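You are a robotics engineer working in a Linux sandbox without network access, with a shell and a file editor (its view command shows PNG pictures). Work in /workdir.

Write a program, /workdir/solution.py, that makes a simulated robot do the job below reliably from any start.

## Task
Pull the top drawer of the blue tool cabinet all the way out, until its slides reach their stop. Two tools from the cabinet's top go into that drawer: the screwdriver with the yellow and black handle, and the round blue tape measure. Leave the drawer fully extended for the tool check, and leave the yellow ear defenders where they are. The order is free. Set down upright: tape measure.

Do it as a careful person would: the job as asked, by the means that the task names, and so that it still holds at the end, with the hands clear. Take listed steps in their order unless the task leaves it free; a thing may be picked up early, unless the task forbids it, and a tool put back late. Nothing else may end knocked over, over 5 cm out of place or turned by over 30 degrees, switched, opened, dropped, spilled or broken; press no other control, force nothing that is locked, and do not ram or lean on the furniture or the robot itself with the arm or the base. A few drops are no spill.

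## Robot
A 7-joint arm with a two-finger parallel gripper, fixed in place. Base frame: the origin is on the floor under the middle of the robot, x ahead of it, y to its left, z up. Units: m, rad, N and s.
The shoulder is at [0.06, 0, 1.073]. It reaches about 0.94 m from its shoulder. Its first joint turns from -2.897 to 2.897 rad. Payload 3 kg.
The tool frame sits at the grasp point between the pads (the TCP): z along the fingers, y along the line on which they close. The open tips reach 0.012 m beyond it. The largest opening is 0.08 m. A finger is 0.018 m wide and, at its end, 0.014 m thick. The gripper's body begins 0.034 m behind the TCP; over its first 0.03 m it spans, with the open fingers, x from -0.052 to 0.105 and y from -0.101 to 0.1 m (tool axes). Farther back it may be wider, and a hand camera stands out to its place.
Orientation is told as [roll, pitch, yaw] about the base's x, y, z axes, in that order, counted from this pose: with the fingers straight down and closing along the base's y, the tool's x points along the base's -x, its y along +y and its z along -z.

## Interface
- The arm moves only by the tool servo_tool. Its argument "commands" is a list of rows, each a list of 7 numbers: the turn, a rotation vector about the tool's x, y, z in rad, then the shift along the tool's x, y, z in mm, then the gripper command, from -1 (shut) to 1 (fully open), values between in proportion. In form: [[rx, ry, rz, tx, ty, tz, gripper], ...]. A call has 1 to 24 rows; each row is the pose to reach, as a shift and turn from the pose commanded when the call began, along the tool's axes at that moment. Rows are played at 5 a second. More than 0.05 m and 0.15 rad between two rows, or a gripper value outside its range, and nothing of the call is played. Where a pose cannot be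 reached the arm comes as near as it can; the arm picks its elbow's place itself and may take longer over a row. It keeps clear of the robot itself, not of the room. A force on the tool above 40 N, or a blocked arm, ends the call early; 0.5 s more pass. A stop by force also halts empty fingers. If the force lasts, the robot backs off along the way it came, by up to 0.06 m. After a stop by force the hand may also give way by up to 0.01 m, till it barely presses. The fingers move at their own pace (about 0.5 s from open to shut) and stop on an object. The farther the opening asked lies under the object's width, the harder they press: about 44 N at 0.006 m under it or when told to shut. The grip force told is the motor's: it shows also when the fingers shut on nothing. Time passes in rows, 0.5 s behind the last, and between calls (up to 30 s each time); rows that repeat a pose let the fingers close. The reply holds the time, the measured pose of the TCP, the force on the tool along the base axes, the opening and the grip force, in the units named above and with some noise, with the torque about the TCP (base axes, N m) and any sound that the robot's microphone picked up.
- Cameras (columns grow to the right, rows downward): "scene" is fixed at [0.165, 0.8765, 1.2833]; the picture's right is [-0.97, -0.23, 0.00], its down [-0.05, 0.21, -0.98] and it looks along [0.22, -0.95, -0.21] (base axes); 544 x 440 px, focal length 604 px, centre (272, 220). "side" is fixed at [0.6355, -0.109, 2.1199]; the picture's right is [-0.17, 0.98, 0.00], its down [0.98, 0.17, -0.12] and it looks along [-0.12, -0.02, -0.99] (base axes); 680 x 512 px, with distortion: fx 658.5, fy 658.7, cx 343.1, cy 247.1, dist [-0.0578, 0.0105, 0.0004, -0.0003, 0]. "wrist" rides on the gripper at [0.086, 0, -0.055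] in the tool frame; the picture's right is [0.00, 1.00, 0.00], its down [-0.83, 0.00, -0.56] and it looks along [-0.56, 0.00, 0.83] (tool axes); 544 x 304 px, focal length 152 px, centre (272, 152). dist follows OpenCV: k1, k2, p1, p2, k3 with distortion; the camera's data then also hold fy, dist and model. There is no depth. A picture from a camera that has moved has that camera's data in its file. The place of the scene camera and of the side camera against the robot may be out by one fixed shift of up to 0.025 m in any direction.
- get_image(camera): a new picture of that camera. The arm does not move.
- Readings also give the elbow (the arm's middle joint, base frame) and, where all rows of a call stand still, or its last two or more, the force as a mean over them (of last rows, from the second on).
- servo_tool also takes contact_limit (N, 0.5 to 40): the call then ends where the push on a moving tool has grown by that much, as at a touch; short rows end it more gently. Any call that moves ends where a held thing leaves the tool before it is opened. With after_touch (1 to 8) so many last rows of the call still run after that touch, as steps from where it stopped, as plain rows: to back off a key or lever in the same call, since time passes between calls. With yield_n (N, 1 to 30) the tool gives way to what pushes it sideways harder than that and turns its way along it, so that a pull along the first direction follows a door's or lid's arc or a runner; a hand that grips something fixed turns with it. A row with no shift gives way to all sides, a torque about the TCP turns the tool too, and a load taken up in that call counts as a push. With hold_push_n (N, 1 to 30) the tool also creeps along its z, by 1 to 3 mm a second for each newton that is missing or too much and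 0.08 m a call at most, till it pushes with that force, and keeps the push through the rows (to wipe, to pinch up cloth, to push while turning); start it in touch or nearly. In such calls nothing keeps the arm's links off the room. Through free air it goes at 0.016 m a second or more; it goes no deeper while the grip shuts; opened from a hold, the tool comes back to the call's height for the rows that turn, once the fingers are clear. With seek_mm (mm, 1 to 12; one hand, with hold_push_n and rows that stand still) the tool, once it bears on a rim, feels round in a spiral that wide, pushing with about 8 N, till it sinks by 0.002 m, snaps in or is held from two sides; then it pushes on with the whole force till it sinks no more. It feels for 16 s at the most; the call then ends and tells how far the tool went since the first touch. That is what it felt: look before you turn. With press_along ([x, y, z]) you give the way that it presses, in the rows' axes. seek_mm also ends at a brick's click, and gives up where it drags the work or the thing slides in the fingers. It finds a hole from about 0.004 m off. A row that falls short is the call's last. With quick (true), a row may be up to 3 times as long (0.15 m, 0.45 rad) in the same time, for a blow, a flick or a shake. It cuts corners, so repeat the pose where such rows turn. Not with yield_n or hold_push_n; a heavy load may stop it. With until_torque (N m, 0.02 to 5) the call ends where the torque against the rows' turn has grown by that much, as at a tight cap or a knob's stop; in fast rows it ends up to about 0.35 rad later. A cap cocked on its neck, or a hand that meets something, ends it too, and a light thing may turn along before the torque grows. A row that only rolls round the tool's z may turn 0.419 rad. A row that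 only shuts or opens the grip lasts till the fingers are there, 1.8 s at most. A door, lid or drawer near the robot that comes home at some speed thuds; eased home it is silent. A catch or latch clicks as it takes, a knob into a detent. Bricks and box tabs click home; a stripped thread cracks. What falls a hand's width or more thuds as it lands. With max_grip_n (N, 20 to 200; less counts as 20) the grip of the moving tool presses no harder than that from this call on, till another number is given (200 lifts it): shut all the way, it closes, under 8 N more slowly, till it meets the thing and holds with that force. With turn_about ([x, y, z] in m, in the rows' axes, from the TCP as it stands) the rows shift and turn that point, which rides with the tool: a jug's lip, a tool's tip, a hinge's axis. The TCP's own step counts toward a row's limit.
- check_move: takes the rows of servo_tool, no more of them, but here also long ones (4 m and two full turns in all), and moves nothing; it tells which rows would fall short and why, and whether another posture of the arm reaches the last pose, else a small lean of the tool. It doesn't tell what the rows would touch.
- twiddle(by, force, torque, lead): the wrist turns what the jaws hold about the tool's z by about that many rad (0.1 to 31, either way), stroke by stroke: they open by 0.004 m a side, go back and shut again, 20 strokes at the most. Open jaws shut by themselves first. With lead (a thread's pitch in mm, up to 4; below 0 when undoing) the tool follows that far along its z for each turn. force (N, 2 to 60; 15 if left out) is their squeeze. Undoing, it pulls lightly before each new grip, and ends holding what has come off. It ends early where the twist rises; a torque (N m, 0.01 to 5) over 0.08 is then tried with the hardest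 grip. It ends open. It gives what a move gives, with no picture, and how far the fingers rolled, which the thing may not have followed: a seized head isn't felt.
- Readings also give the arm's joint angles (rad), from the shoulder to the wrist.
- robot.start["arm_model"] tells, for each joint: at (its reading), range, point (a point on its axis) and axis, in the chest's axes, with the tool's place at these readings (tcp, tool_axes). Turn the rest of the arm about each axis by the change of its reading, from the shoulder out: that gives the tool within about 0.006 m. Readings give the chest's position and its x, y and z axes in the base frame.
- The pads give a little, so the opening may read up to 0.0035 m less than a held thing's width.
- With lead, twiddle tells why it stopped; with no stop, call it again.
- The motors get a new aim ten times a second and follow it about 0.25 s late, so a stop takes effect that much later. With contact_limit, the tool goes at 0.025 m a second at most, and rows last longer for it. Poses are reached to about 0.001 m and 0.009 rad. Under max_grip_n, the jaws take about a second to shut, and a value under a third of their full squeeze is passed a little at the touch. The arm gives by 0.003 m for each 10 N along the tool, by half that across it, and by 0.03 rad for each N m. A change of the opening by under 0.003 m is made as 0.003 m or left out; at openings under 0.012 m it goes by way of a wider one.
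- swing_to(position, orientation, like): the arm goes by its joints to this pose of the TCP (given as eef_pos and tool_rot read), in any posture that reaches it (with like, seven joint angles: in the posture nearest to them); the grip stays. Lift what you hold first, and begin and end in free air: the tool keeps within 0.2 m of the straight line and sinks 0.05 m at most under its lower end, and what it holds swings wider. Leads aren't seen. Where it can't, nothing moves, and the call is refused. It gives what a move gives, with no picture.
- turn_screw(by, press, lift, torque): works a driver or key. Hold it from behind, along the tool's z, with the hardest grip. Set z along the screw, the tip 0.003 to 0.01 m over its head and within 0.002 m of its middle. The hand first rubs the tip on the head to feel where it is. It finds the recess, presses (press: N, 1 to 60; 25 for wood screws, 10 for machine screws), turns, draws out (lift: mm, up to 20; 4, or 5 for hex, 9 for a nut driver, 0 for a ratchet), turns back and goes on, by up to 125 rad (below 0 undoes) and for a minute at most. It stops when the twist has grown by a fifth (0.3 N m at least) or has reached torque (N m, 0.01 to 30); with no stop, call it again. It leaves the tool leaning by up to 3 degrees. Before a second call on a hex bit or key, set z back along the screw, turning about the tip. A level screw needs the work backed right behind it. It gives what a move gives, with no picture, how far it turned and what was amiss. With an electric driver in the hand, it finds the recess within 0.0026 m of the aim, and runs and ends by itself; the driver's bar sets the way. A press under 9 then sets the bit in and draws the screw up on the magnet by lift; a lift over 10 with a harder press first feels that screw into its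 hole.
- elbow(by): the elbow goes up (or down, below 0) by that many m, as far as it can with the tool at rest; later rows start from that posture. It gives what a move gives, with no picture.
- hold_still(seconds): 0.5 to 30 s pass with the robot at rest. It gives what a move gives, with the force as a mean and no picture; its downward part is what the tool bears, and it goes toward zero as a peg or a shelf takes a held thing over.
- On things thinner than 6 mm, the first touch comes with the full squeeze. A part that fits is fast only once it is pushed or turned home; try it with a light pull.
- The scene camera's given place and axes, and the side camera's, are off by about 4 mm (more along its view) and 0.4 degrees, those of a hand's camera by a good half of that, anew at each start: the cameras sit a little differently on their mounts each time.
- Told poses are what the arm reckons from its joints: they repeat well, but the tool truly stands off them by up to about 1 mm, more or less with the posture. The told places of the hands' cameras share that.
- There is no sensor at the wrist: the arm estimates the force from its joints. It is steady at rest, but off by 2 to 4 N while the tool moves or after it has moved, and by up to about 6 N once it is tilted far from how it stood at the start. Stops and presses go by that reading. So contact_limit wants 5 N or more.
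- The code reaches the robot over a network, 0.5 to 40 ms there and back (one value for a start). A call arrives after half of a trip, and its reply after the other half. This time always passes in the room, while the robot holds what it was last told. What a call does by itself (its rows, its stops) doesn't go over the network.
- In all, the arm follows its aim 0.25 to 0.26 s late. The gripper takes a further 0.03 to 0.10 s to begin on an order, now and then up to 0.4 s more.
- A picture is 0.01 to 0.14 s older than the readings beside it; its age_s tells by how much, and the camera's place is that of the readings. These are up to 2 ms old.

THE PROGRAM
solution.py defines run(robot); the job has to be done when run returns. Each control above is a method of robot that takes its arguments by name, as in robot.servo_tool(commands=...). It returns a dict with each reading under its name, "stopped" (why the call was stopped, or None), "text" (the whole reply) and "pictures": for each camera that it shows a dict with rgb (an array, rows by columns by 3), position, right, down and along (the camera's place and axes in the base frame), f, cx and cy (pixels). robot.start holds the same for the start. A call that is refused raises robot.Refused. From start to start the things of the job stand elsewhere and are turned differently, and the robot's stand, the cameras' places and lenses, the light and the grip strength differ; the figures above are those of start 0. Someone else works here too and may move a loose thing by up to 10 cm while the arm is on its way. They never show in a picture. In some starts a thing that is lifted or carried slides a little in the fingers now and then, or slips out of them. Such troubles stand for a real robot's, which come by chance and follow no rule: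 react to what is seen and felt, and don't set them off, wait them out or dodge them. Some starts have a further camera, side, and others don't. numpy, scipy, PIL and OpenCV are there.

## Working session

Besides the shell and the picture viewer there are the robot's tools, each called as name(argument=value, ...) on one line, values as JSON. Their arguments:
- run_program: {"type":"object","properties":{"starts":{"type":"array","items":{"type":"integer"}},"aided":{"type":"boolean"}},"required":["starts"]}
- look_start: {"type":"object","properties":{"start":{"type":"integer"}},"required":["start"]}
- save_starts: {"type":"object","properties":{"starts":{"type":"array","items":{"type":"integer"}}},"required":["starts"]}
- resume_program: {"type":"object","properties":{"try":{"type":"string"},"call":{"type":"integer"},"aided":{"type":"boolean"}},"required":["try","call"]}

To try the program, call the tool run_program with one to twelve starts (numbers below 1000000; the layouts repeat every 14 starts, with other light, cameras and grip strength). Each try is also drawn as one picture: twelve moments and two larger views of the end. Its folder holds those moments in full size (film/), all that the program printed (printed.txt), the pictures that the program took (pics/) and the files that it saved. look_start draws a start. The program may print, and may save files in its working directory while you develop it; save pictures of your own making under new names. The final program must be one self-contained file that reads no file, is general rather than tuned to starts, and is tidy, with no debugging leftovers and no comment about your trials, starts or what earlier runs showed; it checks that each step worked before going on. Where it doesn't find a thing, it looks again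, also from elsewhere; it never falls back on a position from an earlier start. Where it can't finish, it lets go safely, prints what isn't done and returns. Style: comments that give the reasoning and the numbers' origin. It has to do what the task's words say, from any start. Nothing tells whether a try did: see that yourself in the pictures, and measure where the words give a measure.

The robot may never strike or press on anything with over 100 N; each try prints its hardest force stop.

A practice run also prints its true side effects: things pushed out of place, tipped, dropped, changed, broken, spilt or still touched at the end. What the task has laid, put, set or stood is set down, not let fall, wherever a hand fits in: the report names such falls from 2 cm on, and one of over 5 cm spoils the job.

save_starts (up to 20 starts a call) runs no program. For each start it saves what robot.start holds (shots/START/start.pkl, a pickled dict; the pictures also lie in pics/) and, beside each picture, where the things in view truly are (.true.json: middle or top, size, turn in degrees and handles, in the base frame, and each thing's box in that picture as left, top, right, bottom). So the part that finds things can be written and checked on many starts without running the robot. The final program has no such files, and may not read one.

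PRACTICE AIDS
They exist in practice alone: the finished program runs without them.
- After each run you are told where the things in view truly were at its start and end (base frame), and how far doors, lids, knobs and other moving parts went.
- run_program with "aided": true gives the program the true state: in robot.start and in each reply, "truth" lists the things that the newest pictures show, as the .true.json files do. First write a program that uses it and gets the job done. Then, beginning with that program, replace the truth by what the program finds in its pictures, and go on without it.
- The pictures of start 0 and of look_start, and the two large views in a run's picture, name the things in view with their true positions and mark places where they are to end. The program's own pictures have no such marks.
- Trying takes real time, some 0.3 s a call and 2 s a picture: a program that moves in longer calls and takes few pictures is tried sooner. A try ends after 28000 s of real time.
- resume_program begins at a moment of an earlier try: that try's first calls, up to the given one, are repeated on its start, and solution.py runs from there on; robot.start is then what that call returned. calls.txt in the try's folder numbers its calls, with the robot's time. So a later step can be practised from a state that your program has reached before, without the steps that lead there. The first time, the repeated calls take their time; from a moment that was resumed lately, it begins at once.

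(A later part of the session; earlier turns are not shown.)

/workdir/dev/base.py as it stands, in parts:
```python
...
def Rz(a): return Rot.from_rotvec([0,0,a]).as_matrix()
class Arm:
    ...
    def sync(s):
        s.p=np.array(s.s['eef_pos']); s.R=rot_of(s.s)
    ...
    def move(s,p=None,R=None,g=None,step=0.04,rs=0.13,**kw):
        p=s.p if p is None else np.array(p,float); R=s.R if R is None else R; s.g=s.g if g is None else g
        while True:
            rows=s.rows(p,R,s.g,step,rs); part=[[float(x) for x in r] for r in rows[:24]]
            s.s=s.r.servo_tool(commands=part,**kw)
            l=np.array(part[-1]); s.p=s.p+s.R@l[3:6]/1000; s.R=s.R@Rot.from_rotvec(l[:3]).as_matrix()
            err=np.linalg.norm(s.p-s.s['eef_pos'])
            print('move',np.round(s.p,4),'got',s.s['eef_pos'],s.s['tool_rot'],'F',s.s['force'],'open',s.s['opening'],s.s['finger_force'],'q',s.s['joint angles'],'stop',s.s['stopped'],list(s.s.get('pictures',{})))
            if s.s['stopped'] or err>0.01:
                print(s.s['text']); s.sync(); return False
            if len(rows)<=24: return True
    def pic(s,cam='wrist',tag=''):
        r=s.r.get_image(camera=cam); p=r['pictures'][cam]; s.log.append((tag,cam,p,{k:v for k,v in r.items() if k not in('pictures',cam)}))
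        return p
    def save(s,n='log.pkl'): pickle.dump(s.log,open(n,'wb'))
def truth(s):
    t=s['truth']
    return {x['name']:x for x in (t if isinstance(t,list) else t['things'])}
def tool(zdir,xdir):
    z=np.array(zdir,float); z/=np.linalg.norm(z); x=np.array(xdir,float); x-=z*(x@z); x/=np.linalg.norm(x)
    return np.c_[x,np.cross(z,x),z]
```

View /workdir/runs/002_start1/film.png

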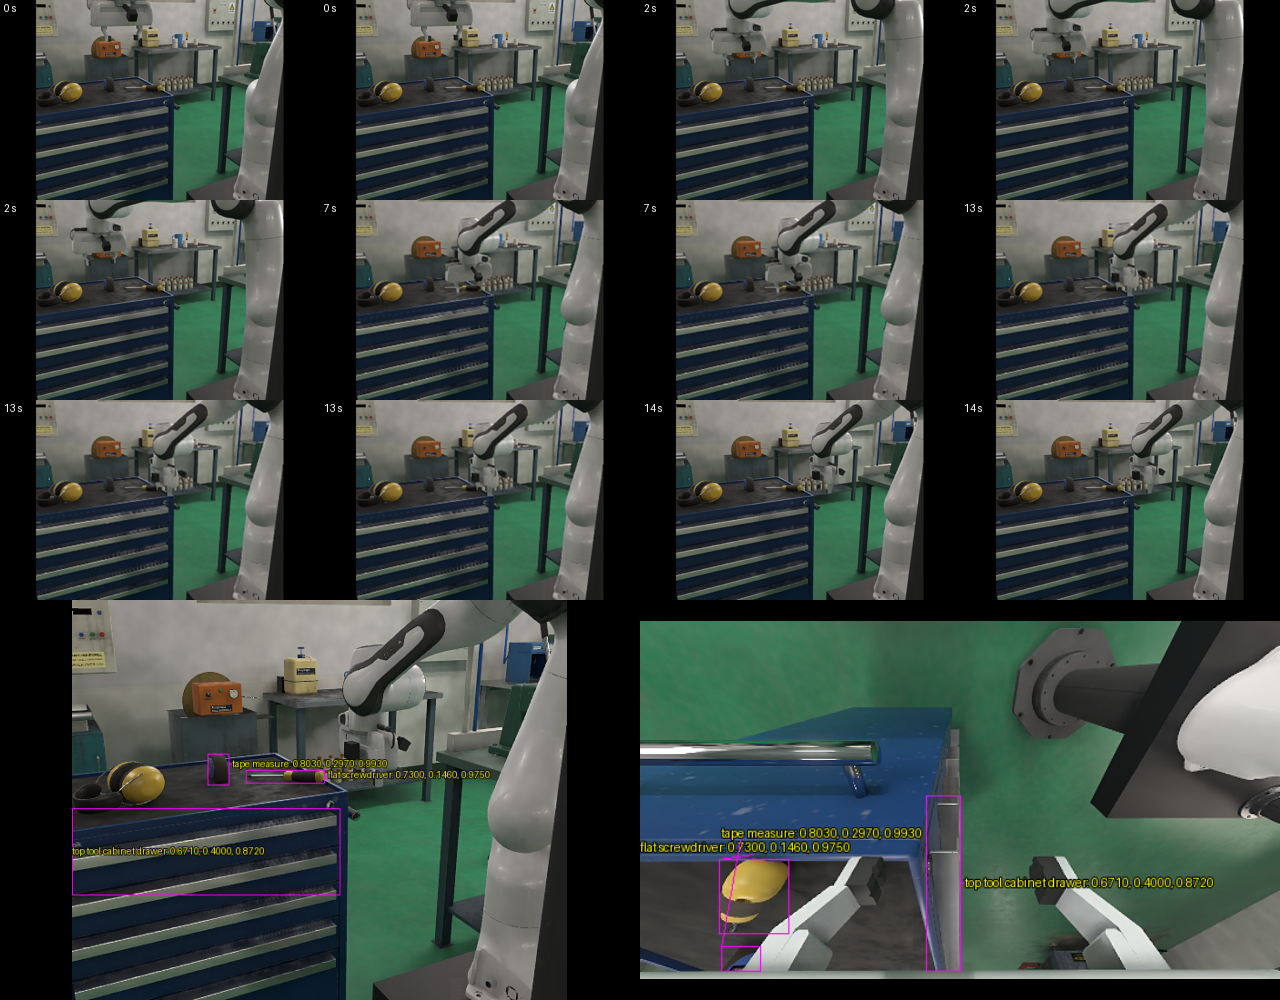

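```bash
cd /workdir; python3 - <<'E'
import cv2,numpy as np
ims=[cv2.resize(cv2.imread(f'runs/002_start1/pics/{n}_wrist.png'),None,fx=1.7,fy=1.7,interpolation=cv2.INTER_CUBIC) for n in ('002','005','008','010','015','018')]
im=np.vstack([np.hstack(ims[i:i+2]) for i in (0,2,4)])
im=(255*(im/255.)**0.75).astype(np.uint8)
cv2.imwrite('pics/z.png',im)
E
```

```text
(no output)
```

View /workdir/pics/z.png

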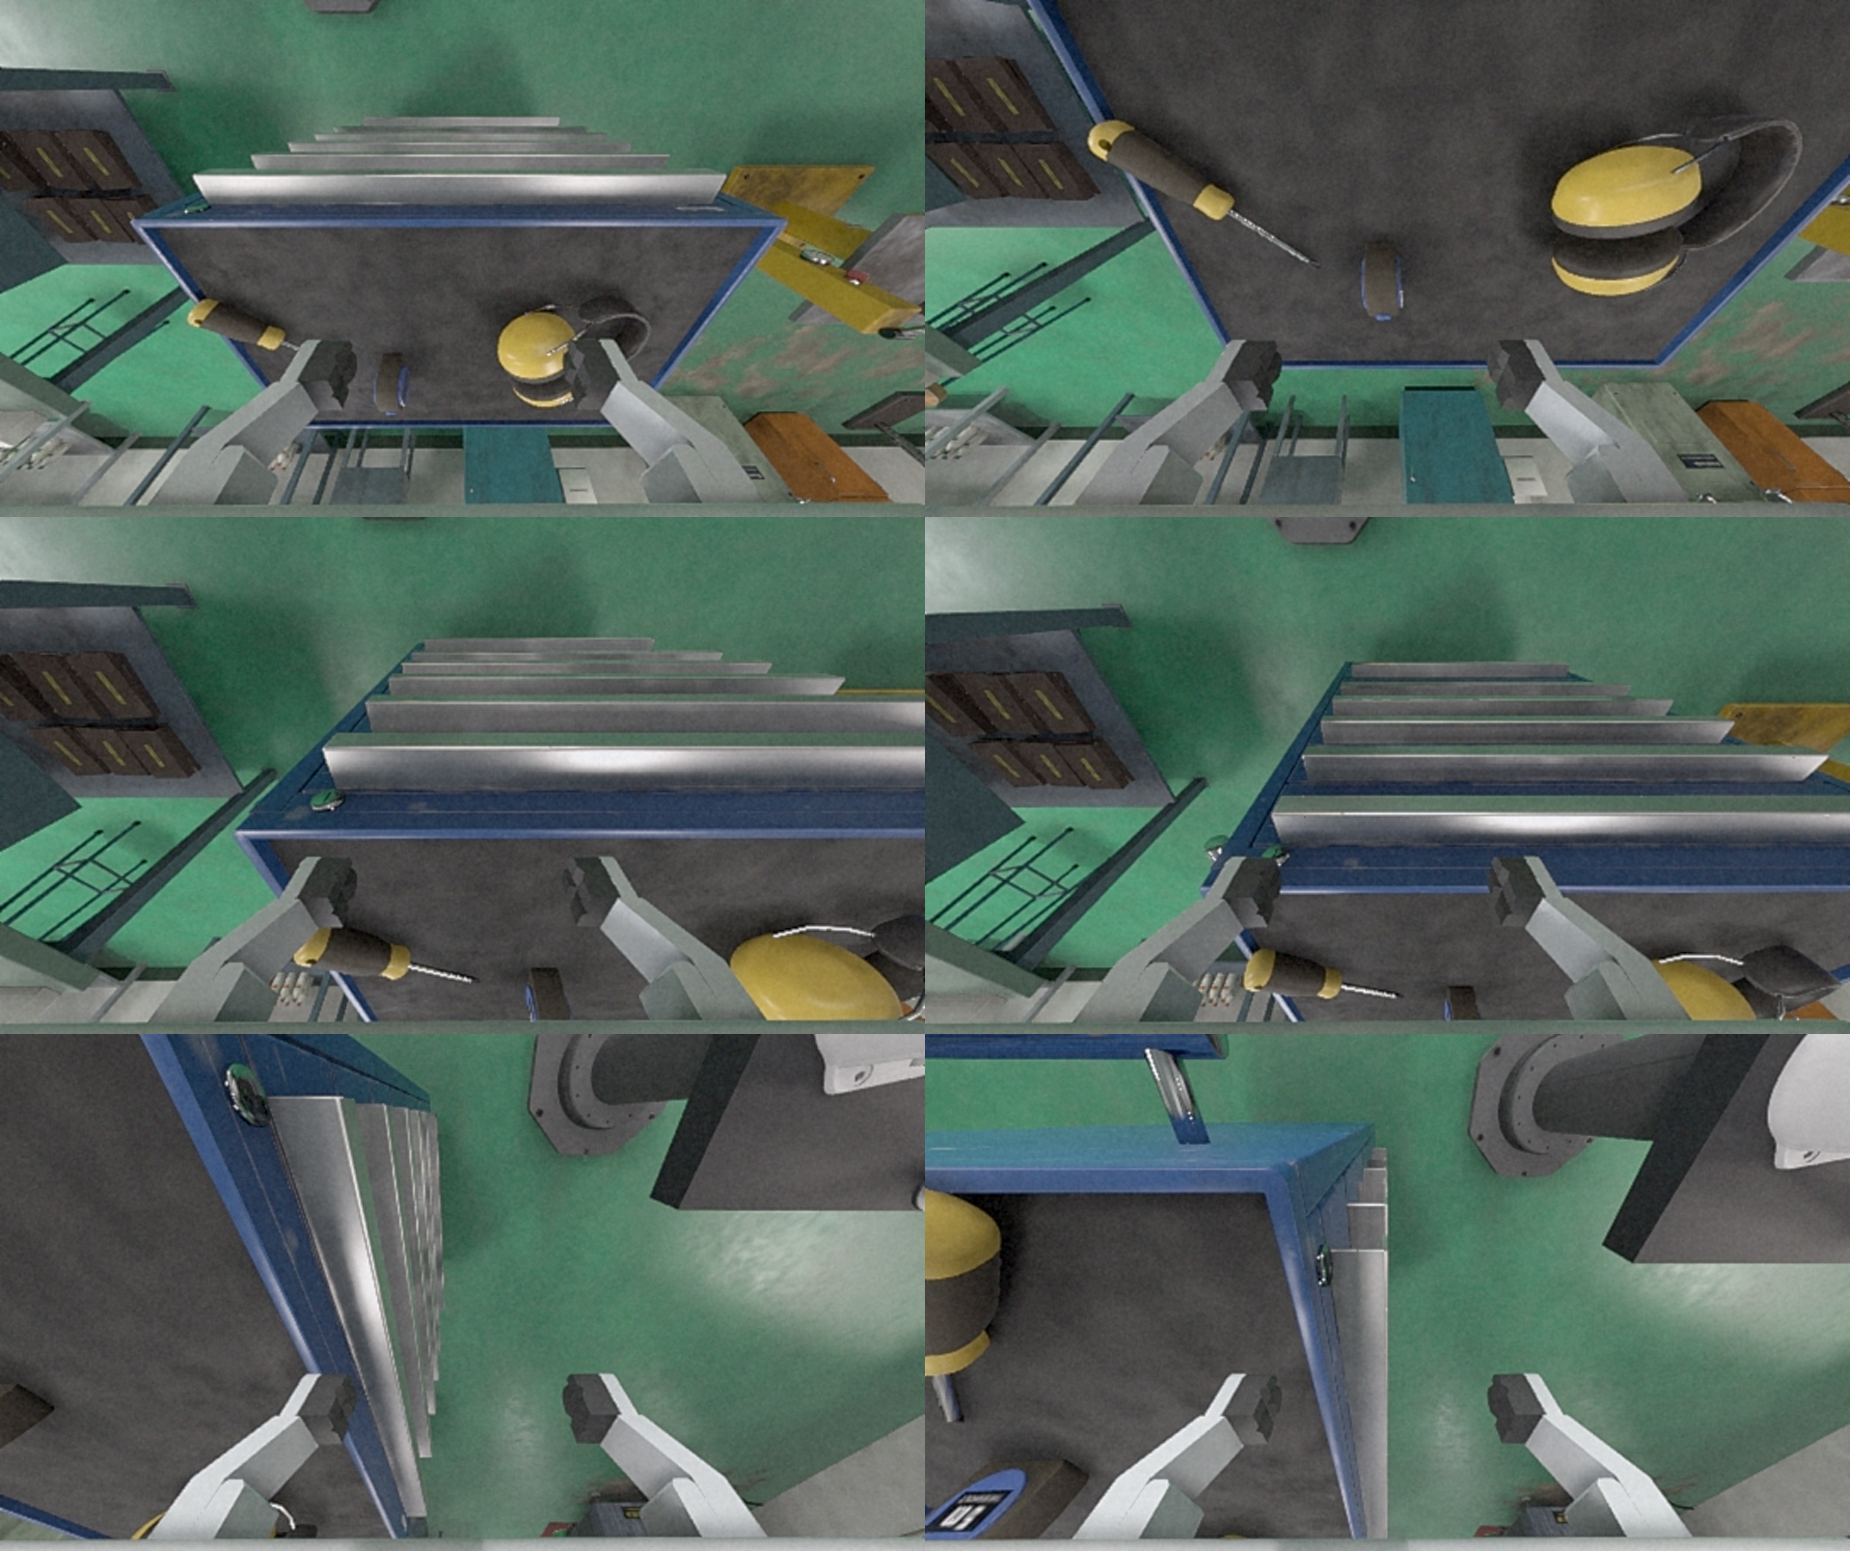

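```bash
cd /workdir; cat > dev/tri.py <<'E'
import json,numpy as np
def cam(path):
    c=json.load(open(path)); return {k:(np.array(v) if isinstance(v,list) else v) for k,v in c.items()}
def ray(c,x,y):
    d=c['along']+c['right']*(x-c['cx'])/c['f']+c['down']*(y-c['cy'])/c['f']; return d/np.linalg.norm(d)
def tri(obs):
    A=np.zeros((3,3));b=np.zeros(3)
    for c,x,y in obs:
        d=ray(c,x,y); M=np.eye(3)-np.outer(d,d); A+=M;b+=M@c['position']
    p=np.linalg.solve(A,b)
    return p.round(4),[round(float(np.linalg.norm(np.cross(ray(c,x,y),p-c['position']))),4) for c,x,y in obs]
def onz(c,x,y,z):
    d=ray(c,x,y); return (c['position']+d*(z-c['position'][2])/d[2]).round(4)
E
python3 - <<'E'
import sys; sys.path.insert(0,'dev')
from tri import *
C=[cam(f'runs/002_start1/pics/{n}_wrist.json') for n in ('002','005','008','010','015','018')]
def o(x,y):
    i=int(y//517)*2+int(x//925); return C[i],(x%925)/1.7,(y%517)/1.7
print('rim corner',tri([o(134,221),o(236,832),o(1292,1165),o(1201,888)]))
print('handle corner',tri([o(194,176),o(323,747),o(1272,813),o(340,1098),o(1385,1250)]))
print('lip bottom',tri([o(325,733),o(355,1100),o(1279,796)]))
print('handle root',tri([o(331,790),o(271,1098),o(1335,1250)]))
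print('handle far',tri([o(726,175),o(426,1516)]))
for z in (0.968,0.972):
  print('far corner',onz(*o(786,220),z),'back',onz(*o(1663,366),z))
print('ear',tri([o(535,345),o(1625,185)]))
E
```

```text
rim corner (array([0.5407, 0.0591, 0.9738]), [0.0004, 0.0012, 0.0018, 0.001])
handle corner (array([0.5068, 0.1064, 0.932 ]), [0.0013, 0.002, 0.0016, 0.0016, 0.0028])
lip bottom (array([0.5022, 0.1059, 0.9175]), [0.0037, 0.0038, 0.003])
handle root (array([0.5368, 0.1059, 0.9377]), [0.0011, 0.0021, 0.0012])
handle far (array([0.5073, 0.6856, 0.9346]), [0.0025, 0.0025])
far corner [0.5423 0.7417 0.968 ] back [1.0016 0.7462 0.968 ]
far corner [0.5403 0.7362 0.972 ] back [0.9955 0.739  0.972 ]
ear (array([0.6891, 0.4884, 1.0137]), [0.0001, 0.0001])
```

```bash
cd /workdir; cat dev/base.py > solution.py; cat >> solution.py <<'E'
def chain(a,poses):
    rows=[]
    for p,R in poses:
        rows.append([*map(float,Rot.from_matrix(a.R.T@R).as_rotvec()),*map(float,a.R.T@(p-a.p)*1000),1.0])
    return rows
def run(robot):
    a=Arm(robot); T=truth(robot.start)
    D=T['top tool cabinet drawer']; u=np.array(D['axis']); u/=np.linalg.norm(u); h=np.array(D['handles'][0]); z=np.array([0,0,1.]); v=np.cross(z,u)
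    S=np.array([0.06,0,1.073]); 
    if (S-h)@v<0: v=-v   # v: towards the robot
    h[2]=0.921
    best=None
    for off in (0,-0.05,0.05,-0.1,0.1,-0.15,0.15,-0.2,0.2):
        for sg in (1,-1):
            g=h+off*v; Rh=tool(-u,sg*v); Rd=tool(-z,sg*v)
            poses=[(g+0.08*u+0.2*z,Rd),(g+0.08*u+0.2*z,Rh),(g+0.08*u,Rh),(g,Rh),(g+0.2*u,Rh),(g+0.44*u,Rh),(g+0.44*u+0.2*z,Rh),(g+0.3*u+0.2*z,Rd)]
            t=robot.check_move(commands=chain(a,poses))['text']; print(off,sg,t)
            if best is None and t.startswith('every'): best=(g,Rh,Rd,poses)
    g,Rh,Rd,poses=best
    for p,R in poses[:3]: a.move(p,R,0.5)
    a.pic(tag='pre')
    a.move(g-0.002*u,step=0.02); a.pic(tag='at'); a.pic('scene')
    a.move(g=-1); print(robot.hold_still(seconds=0.6)['text']); a.pic(tag='shut')
    for k in range(7):
        a.move(a.p+0.05*u,step=0.01,yield_n=5); print(truth(a.s).get('top tool cabinet drawer',{}).get('now'),a.s['wrist_torque'],a.s['elbow'])
    a.pic('scene')
    a.move(a.p+0.05*u,step=0.004,contact_limit=12); print(a.s['text'])
    print(robot.hold_still(seconds=0.6)['text'])
    a.move(g=0.5); a.move(a.p+0.04*u,step=0.02); a.pic(tag='rel')
    a.move(a.p+0.2*z); a.move(g+0.3*u+0.25*z,Rd,1); a.pic(tag='in'); a.pic('side'); a.pic('scene')
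    a.move(h+0.25*u+0.15*z,tool(-z,u)); a.pic(tag='in2')
    a.move(h+0.15*u+0.1*z,tool(-z,v)); a.pic(tag='in3')
    a.move(g=-1); a.move(a.p-0.1*z); a.move(a.p-0.11*z,step=0.005,contact_limit=6); print(a.s['text'])
    a.move(a.p+0.2*z,g=1)
    a.save()
E
```

```text
(no output)
```

run_program(starts=[1], aided=true)

```text
start 1: the program ran to its end; ended at 47 s after 54 calls; force stops 0; side effects: none; picture: runs/003_start1/film.png
truly, at the start (base frame, m): top tool cabinet drawer middle [0.671, 0.4, 0.872], slid to 0.0 (shut 0.0, open 0.375); flat screwdriver middle [0.73, 0.146, 0.975], turned 46.0 degrees; tape measure middle [0.803, 0.297, 0.993], turned 4.0 degrees
truly, at the end (base frame, m): top tool cabinet drawer middle [0.296, 0.4, 0.872], slid to 0.3748 (shut 0.0, open 0.375); flat screwdriver middle [0.73, 0.146, 0.975], turned 46.0 degrees; top tool cabinet drawer inside top [0.386, 0.4, 0.852], turned -90.0 degrees; tape measure middle [0.803, 0.297, 0.993], turned 4.0 degrees; cross screwdriver middle [0.38, 0.3, 0.867], turned 78.0 degrees; cross screwdriver middle [0.306, 0.3, 0.867], turned 90.0 degrees; cross screwdriver middle [0.446, 0.3, 0.867], turned 90.0 degrees; ear defenders middle [0.714, 0.55, 1.001], turned 20.0 degrees; second tool cabinet drawer middle [0.671, 0.4, 0.779], slid to 0.0 (shut 0.0, open 0.375)
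truly, parts that move: top tool cabinet drawer slides from 0 (shut) to 375 (open) mm: 0 at the start, 0 to 374.9 on the way, 374.8 at the end; second tool cabinet drawer slides from 0 (shut) to 375 (open) mm: 0 at the start, 0 to 0 on the way, 0 at the end; third tool cabinet drawer slides from 0 (shut) to 375 (open) mm: 0 at the start, 0 to 0 on the way, 0 at the end; fourth tool cabinet drawer slides from 0 (shut) to 375 (open) mm: 0 at the start, 0 to 0 on the way, 0 at the end
[0.0, 0.0, 1.578] F [1.2, -2.3, -0.4] open 0.08 0.1 q [1.384, -0.428, -0.14, 2.246, -0.059, 1.319, -0.305] stop None []
move [0.258 0.4   1.071] got [0.2567, 0.3993, 1.0708] [0.0, 0.003, -0.003] F [0.7, 0.3, 0.6] open 0.08 0.1 q [1.094, -0.304, 0.017, 2.4, 0.01, 1.047, 1.108] stop None []
move [0.358 0.4   1.021] got [0.3572, 0.3995, 1.0206] [-0.002, -0.001, 1.573] F [-1.4, -1.6, -1.6] open 0.08 0.1 q [1.117, -0.091, -0.183, 2.313, -0.023, 0.915, -0.625] stop None []
move [0.358 0.4   1.021] got [0.3574, 0.3995, 1.0207] [-0.004, -0.003, 1.573] F [-1.3, -1.5, -1.2] open 0.0 25.0 q [1.117, -0.091, -0.183, 2.313, -0.021, 0.915, -0.625] stop None []
move [0.358 0.4   0.921] got [0.3571, 0.3999, 0.9217] [-0.004, -0.003, 1.573] F [1.5, -1.0, -0.2] open 0.0 24.6 q [1.098, 0.086, -0.164, 2.398, 0.023, 0.656, -0.656] stop None []
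move [0.358 0.4   0.811] got [0.3582, 0.3995, 0.8647] [-0.002, -0.001, 1.573] F [1.1, -1.5, 1.4] open 0.0 24.9 q [1.18, 0.222, -0.239, 2.409, 0.105, 0.518, -0.717] stop stopped in row 14: the force on the tool changed by as much as was asked; the commanded pose now lies on the row's line, as far along as the tool got []
time_s: 44.9
eef_pos: [0.3582, 0.3995, 0.8647]
tool_rot: [-0.002, -0.001, 1.573]
force: [1.1, -1.5, 1.4]
wrist_torque: [0.14, 0.04, 0.12]
opening: 0.0
finger_force: 24.9
joint angles: [1.18, 0.222, -0.239, 2.409, 0.105, 0.518, -0.717]
elbow: [0.1341, 0.129, 1.3641]
joints allow a turn about the tool's z of: [3.491, -3.142]
chest position: [-0.0001, -0.0001, 1.073]
chest axes: [[1.0, 0.0, 0.0], [0.0, 1.0, 0.0], [0.0, 0.0, 1.0]]
stopped in row 14: the force on the tool changed by as much as was asked; the commanded pose now lies on the row's line, as far along as the tool got
time_s: 44.9
eef_pos: [0.3582, 0.3995, 0.8647]
tool_rot: [-0.002, -0.001, 1.573]
force: [1.1, -1.5, 1.4]
wrist_torque: [0.14, 0.04, 0.12]
opening: 0.0
finger_force: 24.9
joint angles: [1.18, 0.222, -0.239, 2.409, 0.105, 0.518, -0.717]
elbow: [0.1341, 0.129, 1.3641]
joints allow a turn about the tool's z of: [3.491, -3.142]
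chest position: [-0.0001, -0.0001, 1.073]
chest axes: [[1.0, 0.0, 0.0], [0.0, 1.0, 0.0], [0.0, 0.0, 1.0]]
stopped in row 14: the force on the tool changed by as much as was asked; the commanded pose now lies on the row's line, as far along as the tool got
move [0.3582 0.3995 1.0647] got [0.3574, 0.3997, 1.0652] [-0.004, -0.001, 1.573] F [1.0, -1.8, 0.1] open 0.08 0.1 q [1.157, -0.143, -0.218, 2.248, -0.038, 1.031, -0.611] stop None []
```

```bash
cd /workdir; grep -v -E '^(time_s|eef_pos|tool_rot|chest|joints allow|joint angles|elbow)' runs/003_start1/printed.txt | cut -c1-260 | head -68; ls runs/003_start1/pics/*.png | tr '\n' ' '
cat > dev/mont.py <<'E'
import sys,cv2,numpy as np
# usage: mont.py cols scale files...
cols=int(sys.argv[1]); s=float(sys.argv[2]); ims=[]
for f in sys.argv[3:]:
    im=cv2.imread(f); im=cv2.resize(im,None,fx=s,fy=s,interpolation=cv2.INTER_CUBIC if s>1 else cv2.INTER_AREA); im=(255*(im/255.)**0.8).astype(np.uint8)
    cv2.putText(im,f.split('/')[-1][:-4],(4,14),0,0.5,(0,0,255),1); ims.append(im)
H=max(i.shape[0] for i in ims); W=max(i.shape[1] for i in ims)
ims=[cv2.copyMakeBorder(i,0,H-i.shape[0],0,W-i.shape[1],0) for i in ims]
while len(ims)%cols: ims.append(np.zeros_like(ims[0]))
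cv2.imwrite('/workdir/pics/z.png',np.vstack([np.hstack(ims[i:i+cols]) for i in range(0,len(ims),cols)]))
E
python3 dev/mont.py 3 1 $(ls runs/003_start1/pics/*.png | grep -v 000_)
```

```text
0 1 every row is in reach
0 -1 would fall short: row 2, 3, 4, 5, 6, 7, 8 (row 2: the arm would meet the robot's body; short by 0.0 m and 1.379 rad; another posture of the arm reaches the last pose)
-0.05 1 every row is in reach
-0.05 -1 would fall short: row 2, 3, 4, 5, 6, 7, 8 (row 2: the arm would meet the robot's body; short by 0.0 m and 1.222 rad; another posture of the arm reaches the last pose)
0.05 1 would fall short: row 7 (row 7: the arm would meet the robot's body; short by 0.086 m and 0.0 rad; another posture of the arm reaches the last pose)
0.05 -1 would fall short: row 2, 3, 4, 5, 6, 7, 8 (row 2: the arm would meet the robot's body; short by 0.0 m and 1.361 rad; another posture of the arm reaches the last pose)
-0.1 1 every row is in reach
-0.1 -1 would fall short: row 2, 3, 4, 5, 6, 7, 8 (row 2: the arm would meet the robot's body; short by 0.0 m and 1.065 rad; another posture of the arm reaches the last pose)
0.1 1 would fall short: row 6, 7, 8 (row 6: the arm would meet the robot's body; short by 0.048 m and 0.0 rad; another posture of the arm reaches the last pose)
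0.1 -1 would fall short: row 2, 3, 4, 5, 6, 7, 8 (row 2: the arm would meet the robot's body; short by 0.0 m and 1.152 rad; another posture of the arm reaches the last pose)
-0.15 1 every row is in reach
-0.15 -1 would fall short: row 2, 3, 4, 5, 6, 7, 8 (row 2: the arm would meet the robot's body; short by 0.0 m and 0.75 rad; another posture of the arm reaches the last pose)
0.15 1 would fall short: row 6, 7, 8 (row 6: the arm would meet the robot's body; short by 0.055 m and 0.0 rad; another posture of the arm reaches the last pose)
0.15 -1 would fall short: row 2, 3, 4, 5, 6, 7, 8 (row 2: the arm would meet the robot's body; short by 0.0 m and 0.908 rad; another posture of the arm reaches the last pose)
-0.2 1 every row is in reach
-0.2 -1 would fall short: row 1, 2, 3, 4, 5, 6, 7, 8 (row 1: joint 7 at its end (1 is at the shoulder); short by 0.003 m and 0.017 rad; another posture of the arm reaches the last pose)
0.2 1 would fall short: row 5, 6, 7, 8 (row 5: joint 4 at its end (1 is at the shoulder); short by 0.02 m and 0.0 rad; another posture of the arm reaches the last pose)
0.2 -1 would fall short: row 2, 3, 4, 5, 6, 7, 8 (row 2: the arm would meet the robot's body; short by 0.0 m and 0.733 rad; another posture of the arm reaches the last pose)
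move [0.428 0.4   1.121] got [0.4286, 0.3995, 1.1209] [0.004, 0.0, 1.574] F [0.8, -1.3, 0.2] open 0.06 0.0 q [0.944, -0.044, -0.119, 1.99, -0.003, 1.197, -0.747] stop None []
move [0.428 0.4   1.121] got [0.4277, 0.3997, 1.121] [-1.571, -0.002, 1.571] F [-0.7, -1.2, -2.5] open 0.06 0.0 q [0.86, -0.12, 0.262, 2.464, -1.876, 1.234, 0.838] stop None []
move [0.428 0.4   0.921] got [0.4277, 0.4004, 0.9209] [-1.574, -0.003, 1.573] F [-0.7, -3.0, -1.7] open 0.06 0.0 q [0.885, 0.396, 0.279, 2.412, -2.011, 1.522, 1.215] stop None []
move [0.51  0.4   0.921] got [0.5103, 0.3999, 0.9203] [-1.571, -0.002, 1.571] F [-0.9, -0.8, -0.9] open 0.06 0.1 q [0.831, 0.456, 0.161, 2.281, -2.149, 1.4, 1.192] stop None []
move [0.51  0.4   0.921] got [0.5097, 0.4, 0.9165] [-1.569, 0.0, 1.573] F [-0.4, 0.4, -9.2] open 0.0238 32.4 q [0.831, 0.464, 0.161, 2.281, -2.15, 1.403, 1.196] stop None []
force: [-2.0, -0.8, -14.2]
mean force: [-1.45, -0.35, -12.47]
wrist_torque: [0.2, -0.92, 0.47]
opening: 0.0238
finger_force: 31.9
move [0.46  0.4   0.921] got [0.4641, 0.3999, 0.9167] [-1.658, -0.002, 1.558] F [3.1, -3.2, -1.2] open 0.024 32.1 q [0.904, 0.476, 0.199, 2.342, -2.082, 1.58, 1.239] stop None []
0.045 [0.25, -0.69, 0.33] [0.182, 0.1811, 1.3169]
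move [0.41  0.4   0.921] got [0.4165, 0.3999, 0.9163] [-1.663, -0.002, 1.564] F [4.4, -4.9, 6.9] open 0.024 32.2 q [0.955, 0.454, 0.253, 2.405, -1.995, 1.648, 1.257] stop None []
0.0928 [0.15, -1.02, 0.21] [0.1651, 0.184, 1.3219]
move [0.36  0.4   0.921] got [0.3657, 0.3997, 0.9164] [-1.625, 0.0, 1.578] F [3.1, -0.4, 7.1] open 0.024 31.9 q [0.997, 0.408, 0.321, 2.468, -1.895, 1.66, 1.262] stop None []
0.1436 [0.28, -1.1, 0.19] [0.145, 0.1799, 1.332]
move [0.31  0.4   0.921] got [0.3143, 0.3998, 0.9164] [-1.595, 0.0, 1.583] F [2.7, -0.1, 5.3] open 0.024 31.6 q [1.049, 0.384, 0.394, 2.503, -1.778, 1.684, 1.267] stop None []
0.1944 [0.21, -0.77, 0.66] [0.1269, 0.18, 1.3379]
move [0.26  0.4   0.921] got [0.2641, 0.3999, 0.9163] [-1.585, 0.0, 1.582] F [2.1, 1.3, 3.7] open 0.0238 32.3 q [1.11, 0.384, 0.466, 2.51, -1.656, 1.737, 1.278] stop None []
0.2447 [0.48, -1.35, 0.35] [0.11, 0.1841, 1.338]
move [0.21  0.4   0.921] got [0.2138, 0.3999, 0.9165] [-1.581, 0.0, 1.579] F [2.8, 1.4, 2.8] open 0.0238 31.9 q [1.18, 0.403, 0.531, 2.494, -1.539, 1.799, 1.29] stop None []
0.295 [0.46, -1.15, 0.32] [0.0939, 0.1911, 1.3359]
move [0.16  0.4   0.921] got [0.1639, 0.3999, 0.9163] [-1.576, 0.0, 1.578] F [4.3, 4.3, -1.8] open 0.0238 31.7 q [1.251, 0.436, 0.588, 2.456, -1.431, 1.864, 1.302] stop None []
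0.3447 [0.28, -1.52, 0.38] [0.0779, 0.2002, 1.33]
move [0.11  0.4   0.921] got [0.1338, 0.3999, 0.9163] [-1.574, 0.0, 1.576] F [-0.5, -6.2, -6.3] open 0.0238 32.1 q [1.3, 0.463, 0.614, 2.423, -1.372, 1.906, 1.311] stop stopped in row 11: the force on the tool changed by as much as was asked; the commanded pos
force: [-0.5, -6.2, -6.3]
wrist_torque: [0.24, -0.93, 0.52]
opening: 0.0238
finger_force: 32.1
stopped in row 11: the force on the tool changed by as much as was asked; the commanded pose now lies on the row's line, as far along as the tool got
force: [-0.5, -6.2, -6.3]
wrist_torque: [0.24, -0.93, 0.52]
opening: 0.0238
finger_force: 32.1
stopped in row 11: the force on the tool changed by as much as was asked; the commanded pose now lies on the row's line, as far along as the tool got
force: [-0.3, -6.3, -6.1]
mean force: [-0.4, -6.26, -6.11]
wrist_torque: [0.22, -0.86, 0.58]
opening: 0.0238
finger_force: 32.0
move [0.1338 0.3999 0.9163] got [0.1339, 0.4001, 0.9167] [-1.576, -0.002, 1.576] F [0.4, -1.1, -1.1] open 0.0598 0.0 q [1.3, 0.463, 0.614, 2.423, -1.372, 1.908, 1.311] stop None []
move [0.0938 0.3999 0.9163] got [0.0935, 0.399, 0.9159] [-1.574, 0.0, 1.576] F [-0.6, -0.2, -1.5] open 0.0598 0.1 q [1.365, 0.506, 0.648, 2.37, -1.3, 1.967, 1.326] stop None []
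move [0.0938 0.3999 1.1163] got [0.0935, 0.3998, 1.1168] [-1.572, 0.0, 1.576] F [-1.1, -1.1, -2.9] open 0.0598 0.0 q [1.274, -0.133, 0.749, 2.459, -1.189, 1.817, 0.817] stop None []
move [0.208 0.4   1.171] got [0.2072, 0.3998, 1.1714] [0.0, 0.0, 1.578] F [1.2, -2.3, -0.4] open 0.08 0.1 q [1.384, -0.428, -0.14, 2.246, -0.059, 1.319, -0.305] stop None []
move [0.258 0.4   1.071] got [0.2567, 0.3993, 1.0708] [0.0, 0.003, -0.003] F [0.7, 0.3, 0.6] open 0.08 0.1 q [1.094, -0.304, 0.017, 2.4, 0.01, 1.047, 1.108] stop None []
move [0.358 0.4   1.021] got [0.3572, 0.3995, 1.0206] [-0.002, -0.001, 1.573] F [-1.4, -1.6, -1.6] open 0.08 0.1 q [1.117, -0.091, -0.183, 2.313, -0.023, 0.915, -0.625] stop None []
move [0.358 0.4   1.021] got [0.3574, 0.3995, 1.0207] [-0.004, -0.003, 1.573] F [-1.3, -1.5, -1.2] open 0.0 25.0 q [1.117, -0.091, -0.183, 2.313, -0.021, 0.915, -0.625] stop None []
move [0.358 0.4   0.921] got [0.3571, 0.3999, 0.9217] [-0.004, -0.003, 1.573] F [1.5, -1.0, -0.2] open 0.0 24.6 q [1.098, 0.086, -0.164, 2.398, 0.023, 0.656, -0.656] stop None []
move [0.358 0.4   0.811] got [0.3582, 0.3995, 0.8647] [-0.002, -0.001, 1.573] F [1.1, -1.5, 1.4] open 0.0 24.9 q [1.18, 0.222, -0.239, 2.409, 0.105, 0.518, -0.717] stop stopped in row 14: the force on the tool changed by as much as was asked; the commanded pos
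force: [1.1, -1.5, 1.4]
runs/003_start1/pics/000_scene.png runs/003_start1/pics/000_side.png runs/003_start1/pics/000_wrist.png runs/003_start1/pics/023_wrist.png runs/003_start1/pics/025_wrist.png runs/003_start1/pics/026_scene.png runs/003_start1/pics/029_wrist.png runs/003_start1/pics/039_scene.png runs/003_start1/pics/045_wrist.png runs/003_start1/pics/049_wrist.png runs/003_start1/pics/050_side.png runs/003_start1/pics/051_scene.png runs/003_start1/pics/053_wrist.png runs/003_start1/pics/056_wrist.png 
```

View /workdir/pics/z.png

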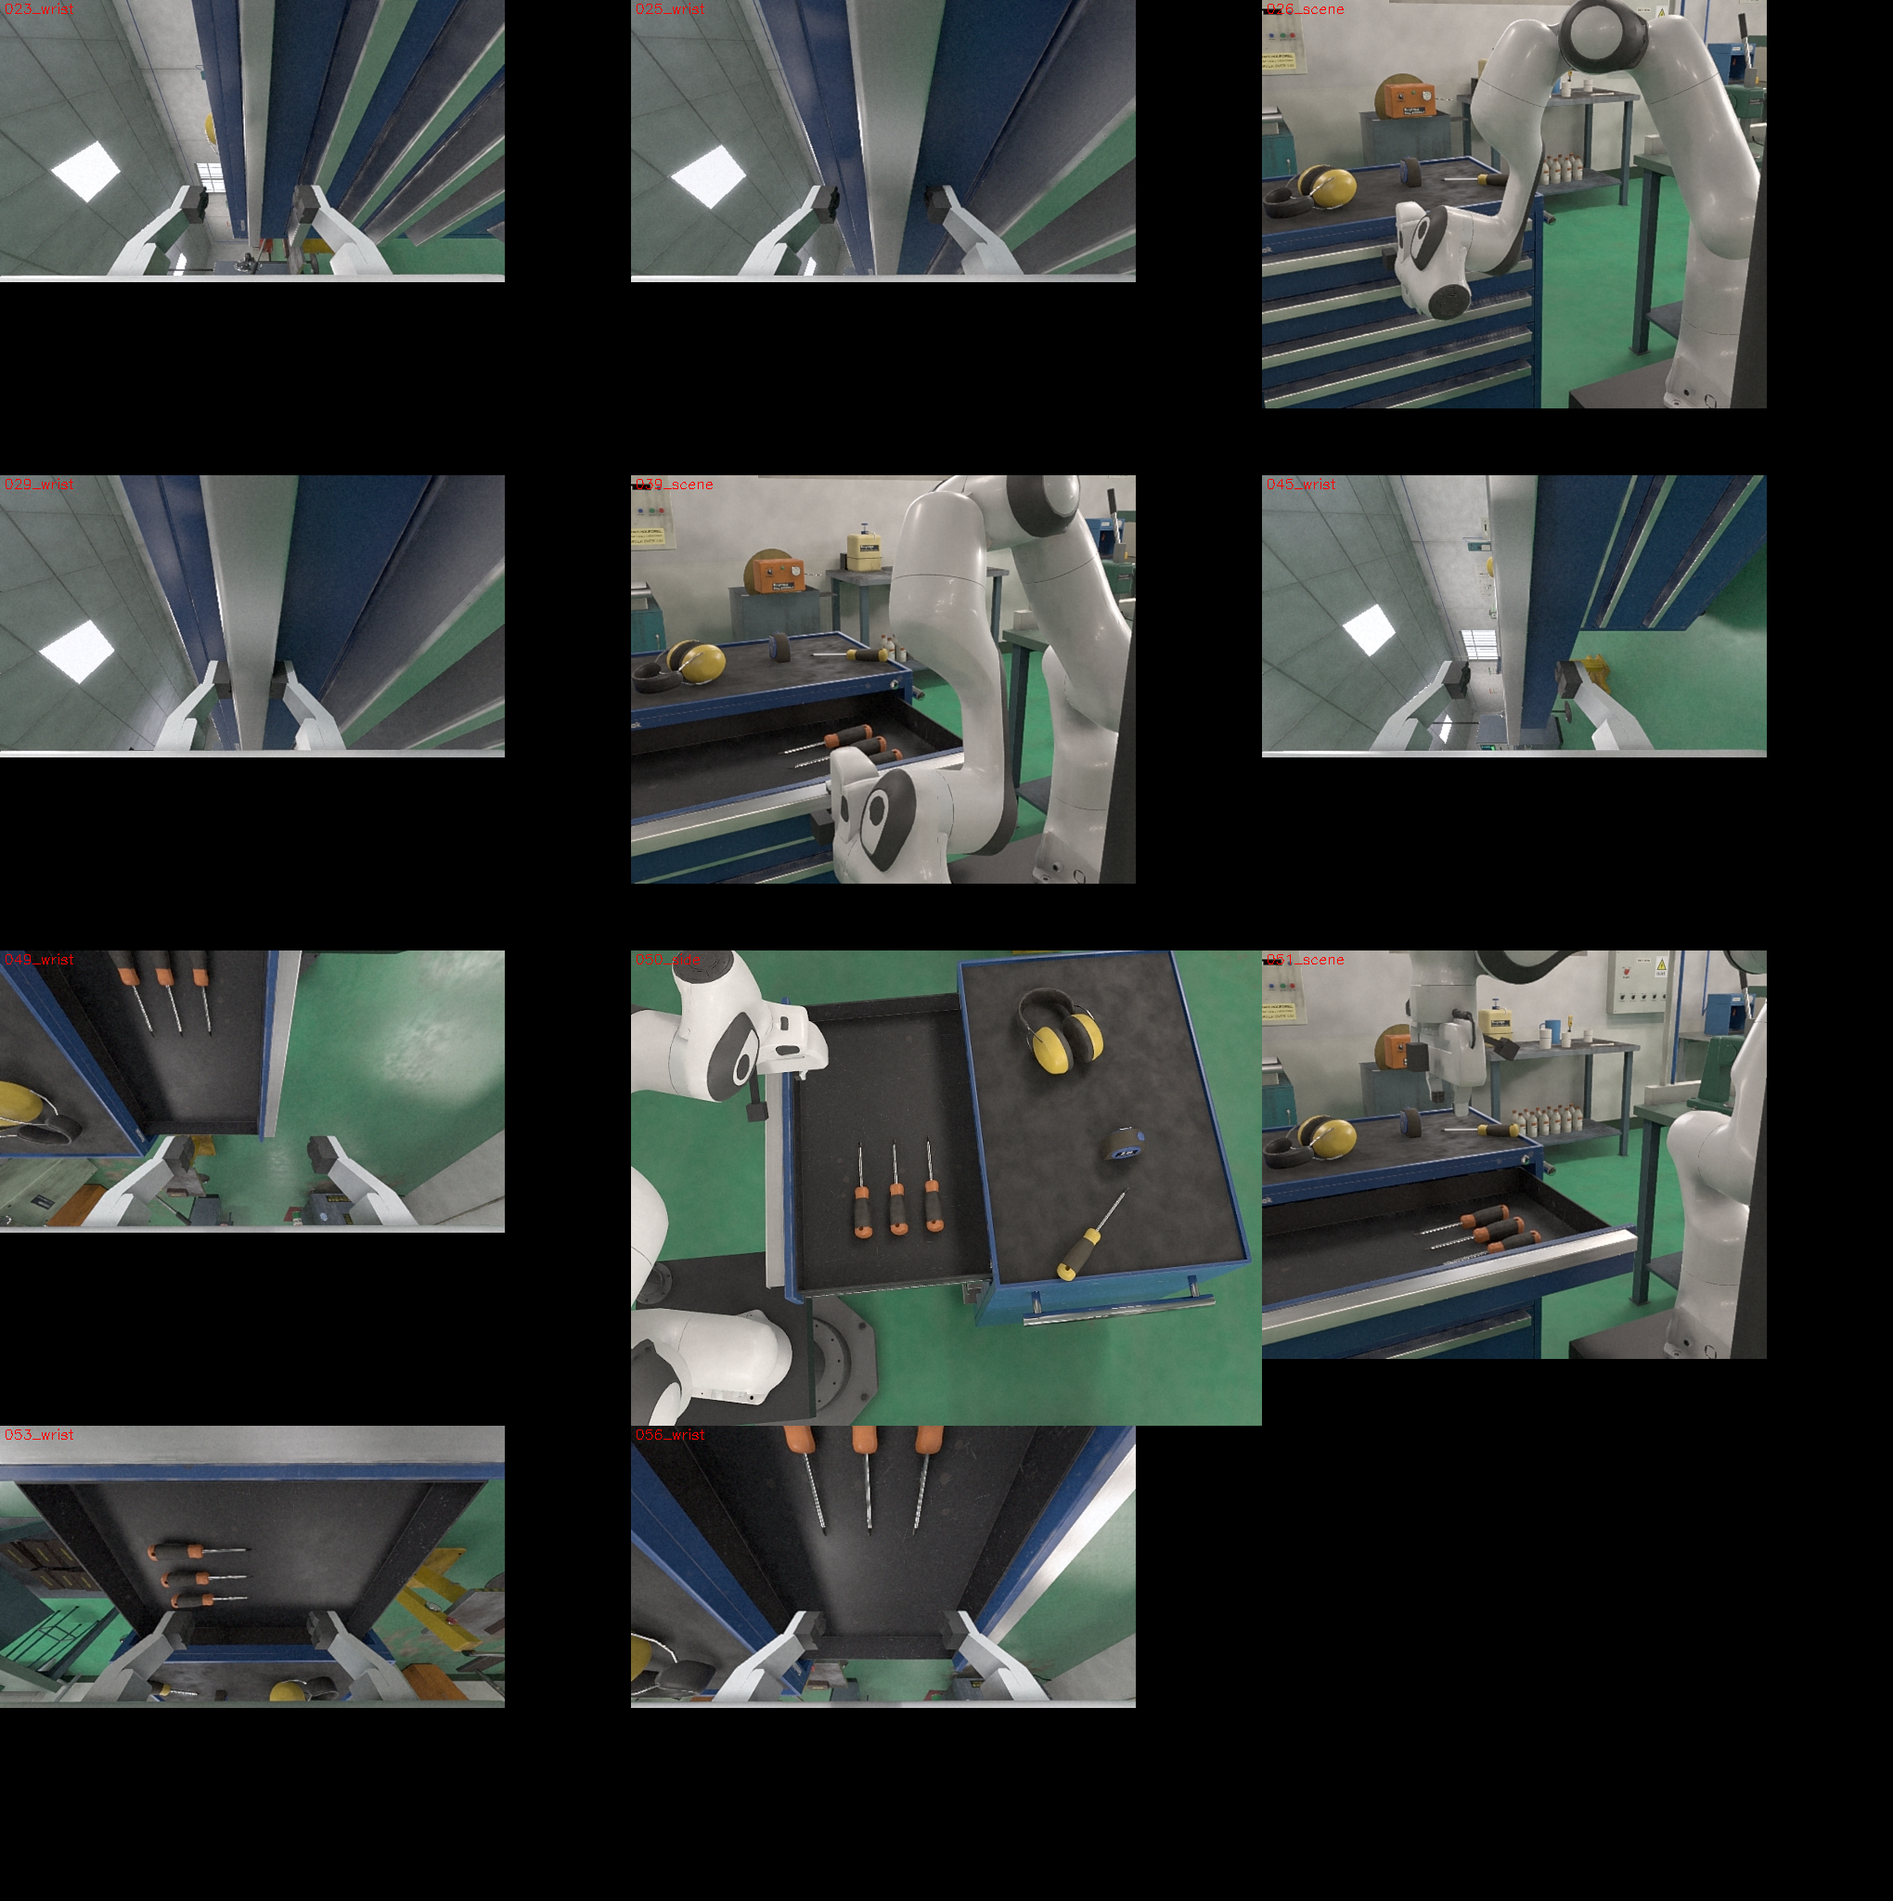

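```bash
cd /workdir; sed -i "s/^            print('move'.*/            if s.s['stopped'] or err>0.004: print('move',np.round(s.p,4),'got',s.s['eef_pos'],'F',s.s['force'],'q',s.s['joint angles'],'stop',s.s['stopped'])/; s/                print(s.s\['text'\]); s.sync(); return False/                s.sync(); return False/" dev/base.py
cat >> dev/base.py <<'E'
Z=np.array([0,0,1.]); S=np.array([0.06,0,1.073])
def chain(a,poses):
    return [[*map(float,Rot.from_matrix(a.R.T@R).as_rotvec()),*map(float,a.R.T@(p-a.p)*1000),1.0] for p,R in poses]
def look(a,t,h,sw,tag,lean=0.45):
    r=t-S; r[2]=0; r/=np.linalg.norm(r); d=Rz(sw)@r
    p=t-d*(h*lean-0.086)+Z*(h-0.055); rel=p-S; dz=rel[2]+0.207; rel[2]=0; n=np.linalg.norm(rel)
    m=np.clip(n,0.3,np.sqrt(0.69**2-dz**2)+0.088); p=p+rel/n*(m-n)
    a.move(p,tool(-Z,-d),1); a.pic(tag=tag)
E
cat dev/base.py > solution.py; cat >> solution.py <<'E'
def run(robot):
    a=Arm(robot); T=truth(robot.start)
    D=T['top tool cabinet drawer']; u=np.array(D['axis']); u/=np.linalg.norm(u); h=np.array(D['handles'][0]); z=Z; v=np.cross(z,u)
    if (S-h)@v<0: v=-v
    O=h-0.032*u; O[2]=0.96
    look(a,O-0.15*u-0.1*v,0.36,0,'ov1'); look(a,O-0.2*u+0.18*v,0.33,0,'ov2')
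    T.update(truth(a.s))
    for n in ('tape measure','flat screwdriver'):
        t=np.array(T[n].get('handles',[T[n]['centre']])[0]); t[2]=0.96
        for sw in (-0.6,0.6): look(a,t,0.2,sw,n,0.6)
    h[2]=0.916
    best=None
    a.move(a.p+0.05*z)
    cands=sorted([(abs(o)*5+abs(y)*2+(sg<0),o,y,sg) for o in (0,-0.06,0.06,-0.12,0.12,-0.18,0.18,-0.24) for y in (0,0.3,-0.3) for sg in (1,-1)])
    for c,off,y,sg in cands:
            g=h+off*v; Rh=Rz(y)@tool(-u,sg*v); Rd=Rz(y)@tool(-z,sg*v)
            poses=[(g+0.08*u+0.22*z,Rd),(g+0.08*u+0.12*z,Rh),(g+0.06*u,Rh),(g,Rh),(g+0.2*u,Rh),(g+0.43*u,Rh),(g+0.42*u+0.12*z,Rh),(g+0.25*u+0.24*z,Rd)]
            t=robot.check_move(commands=chain(a,poses))['text']
            if t.startswith('every'): best=(g,Rh,Rd,poses); print('PLAN',off,y,sg); break
            print(off,y,sg,t[t.find('('):][:90])
    g,Rh,Rd,poses=best
    for p,R in poses[:3]: a.move(p,R,0.5)
    a.move(g-0.002*u,step=0.02)
    a.move(g=-1); r=robot.hold_still(seconds=0.6); print('GRIP',r['eef_pos'],r['mean force'],r['opening'],r['finger_force'],r['joint angles'])
    p0=a.p.copy()
    a.move(a.p+0.03*u,step=0.005); print('F',a.s['force'],a.s['tool_rot'])
    a.move(a.p+0.31*u,step=0.02,yield_n=8); print('F',a.s['force'],a.s['tool_rot'],a.s['joint angles'],np.round(a.s['eef_pos']-a.p,4)); a.sync()
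    a.move(a.p+0.06*u,step=0.004,contact_limit=12); print('travel',(a.p-p0)@u,truth(a.s)['top tool cabinet drawer']['now'])
    a.move(g=0.5); a.move(a.p+0.04*u,step=0.02)
    for p,R in poses[-2:]: a.move(p,R)
    C=O+0.19*u; C[2]=0.852
    look(a,C-0.12*v,0.36,0,'dr1');  look(a,C+0.1*v,0.36,0,'dr2'); a.pic('side' if 'side' in robot.start['pictures'] else 'scene')
    r=robot.hold_still(seconds=5)
    for x in r['truth']: print('T',x['name'],np.round([(np.array(x.get('centre',x.get('top')))-O)@u,(np.array(x.get('centre',x.get('top')))-O)@v],3),x.get('size'),x.get('yaw'),x.get('now'))
    a.save()
E
```

```text
(no output)
```

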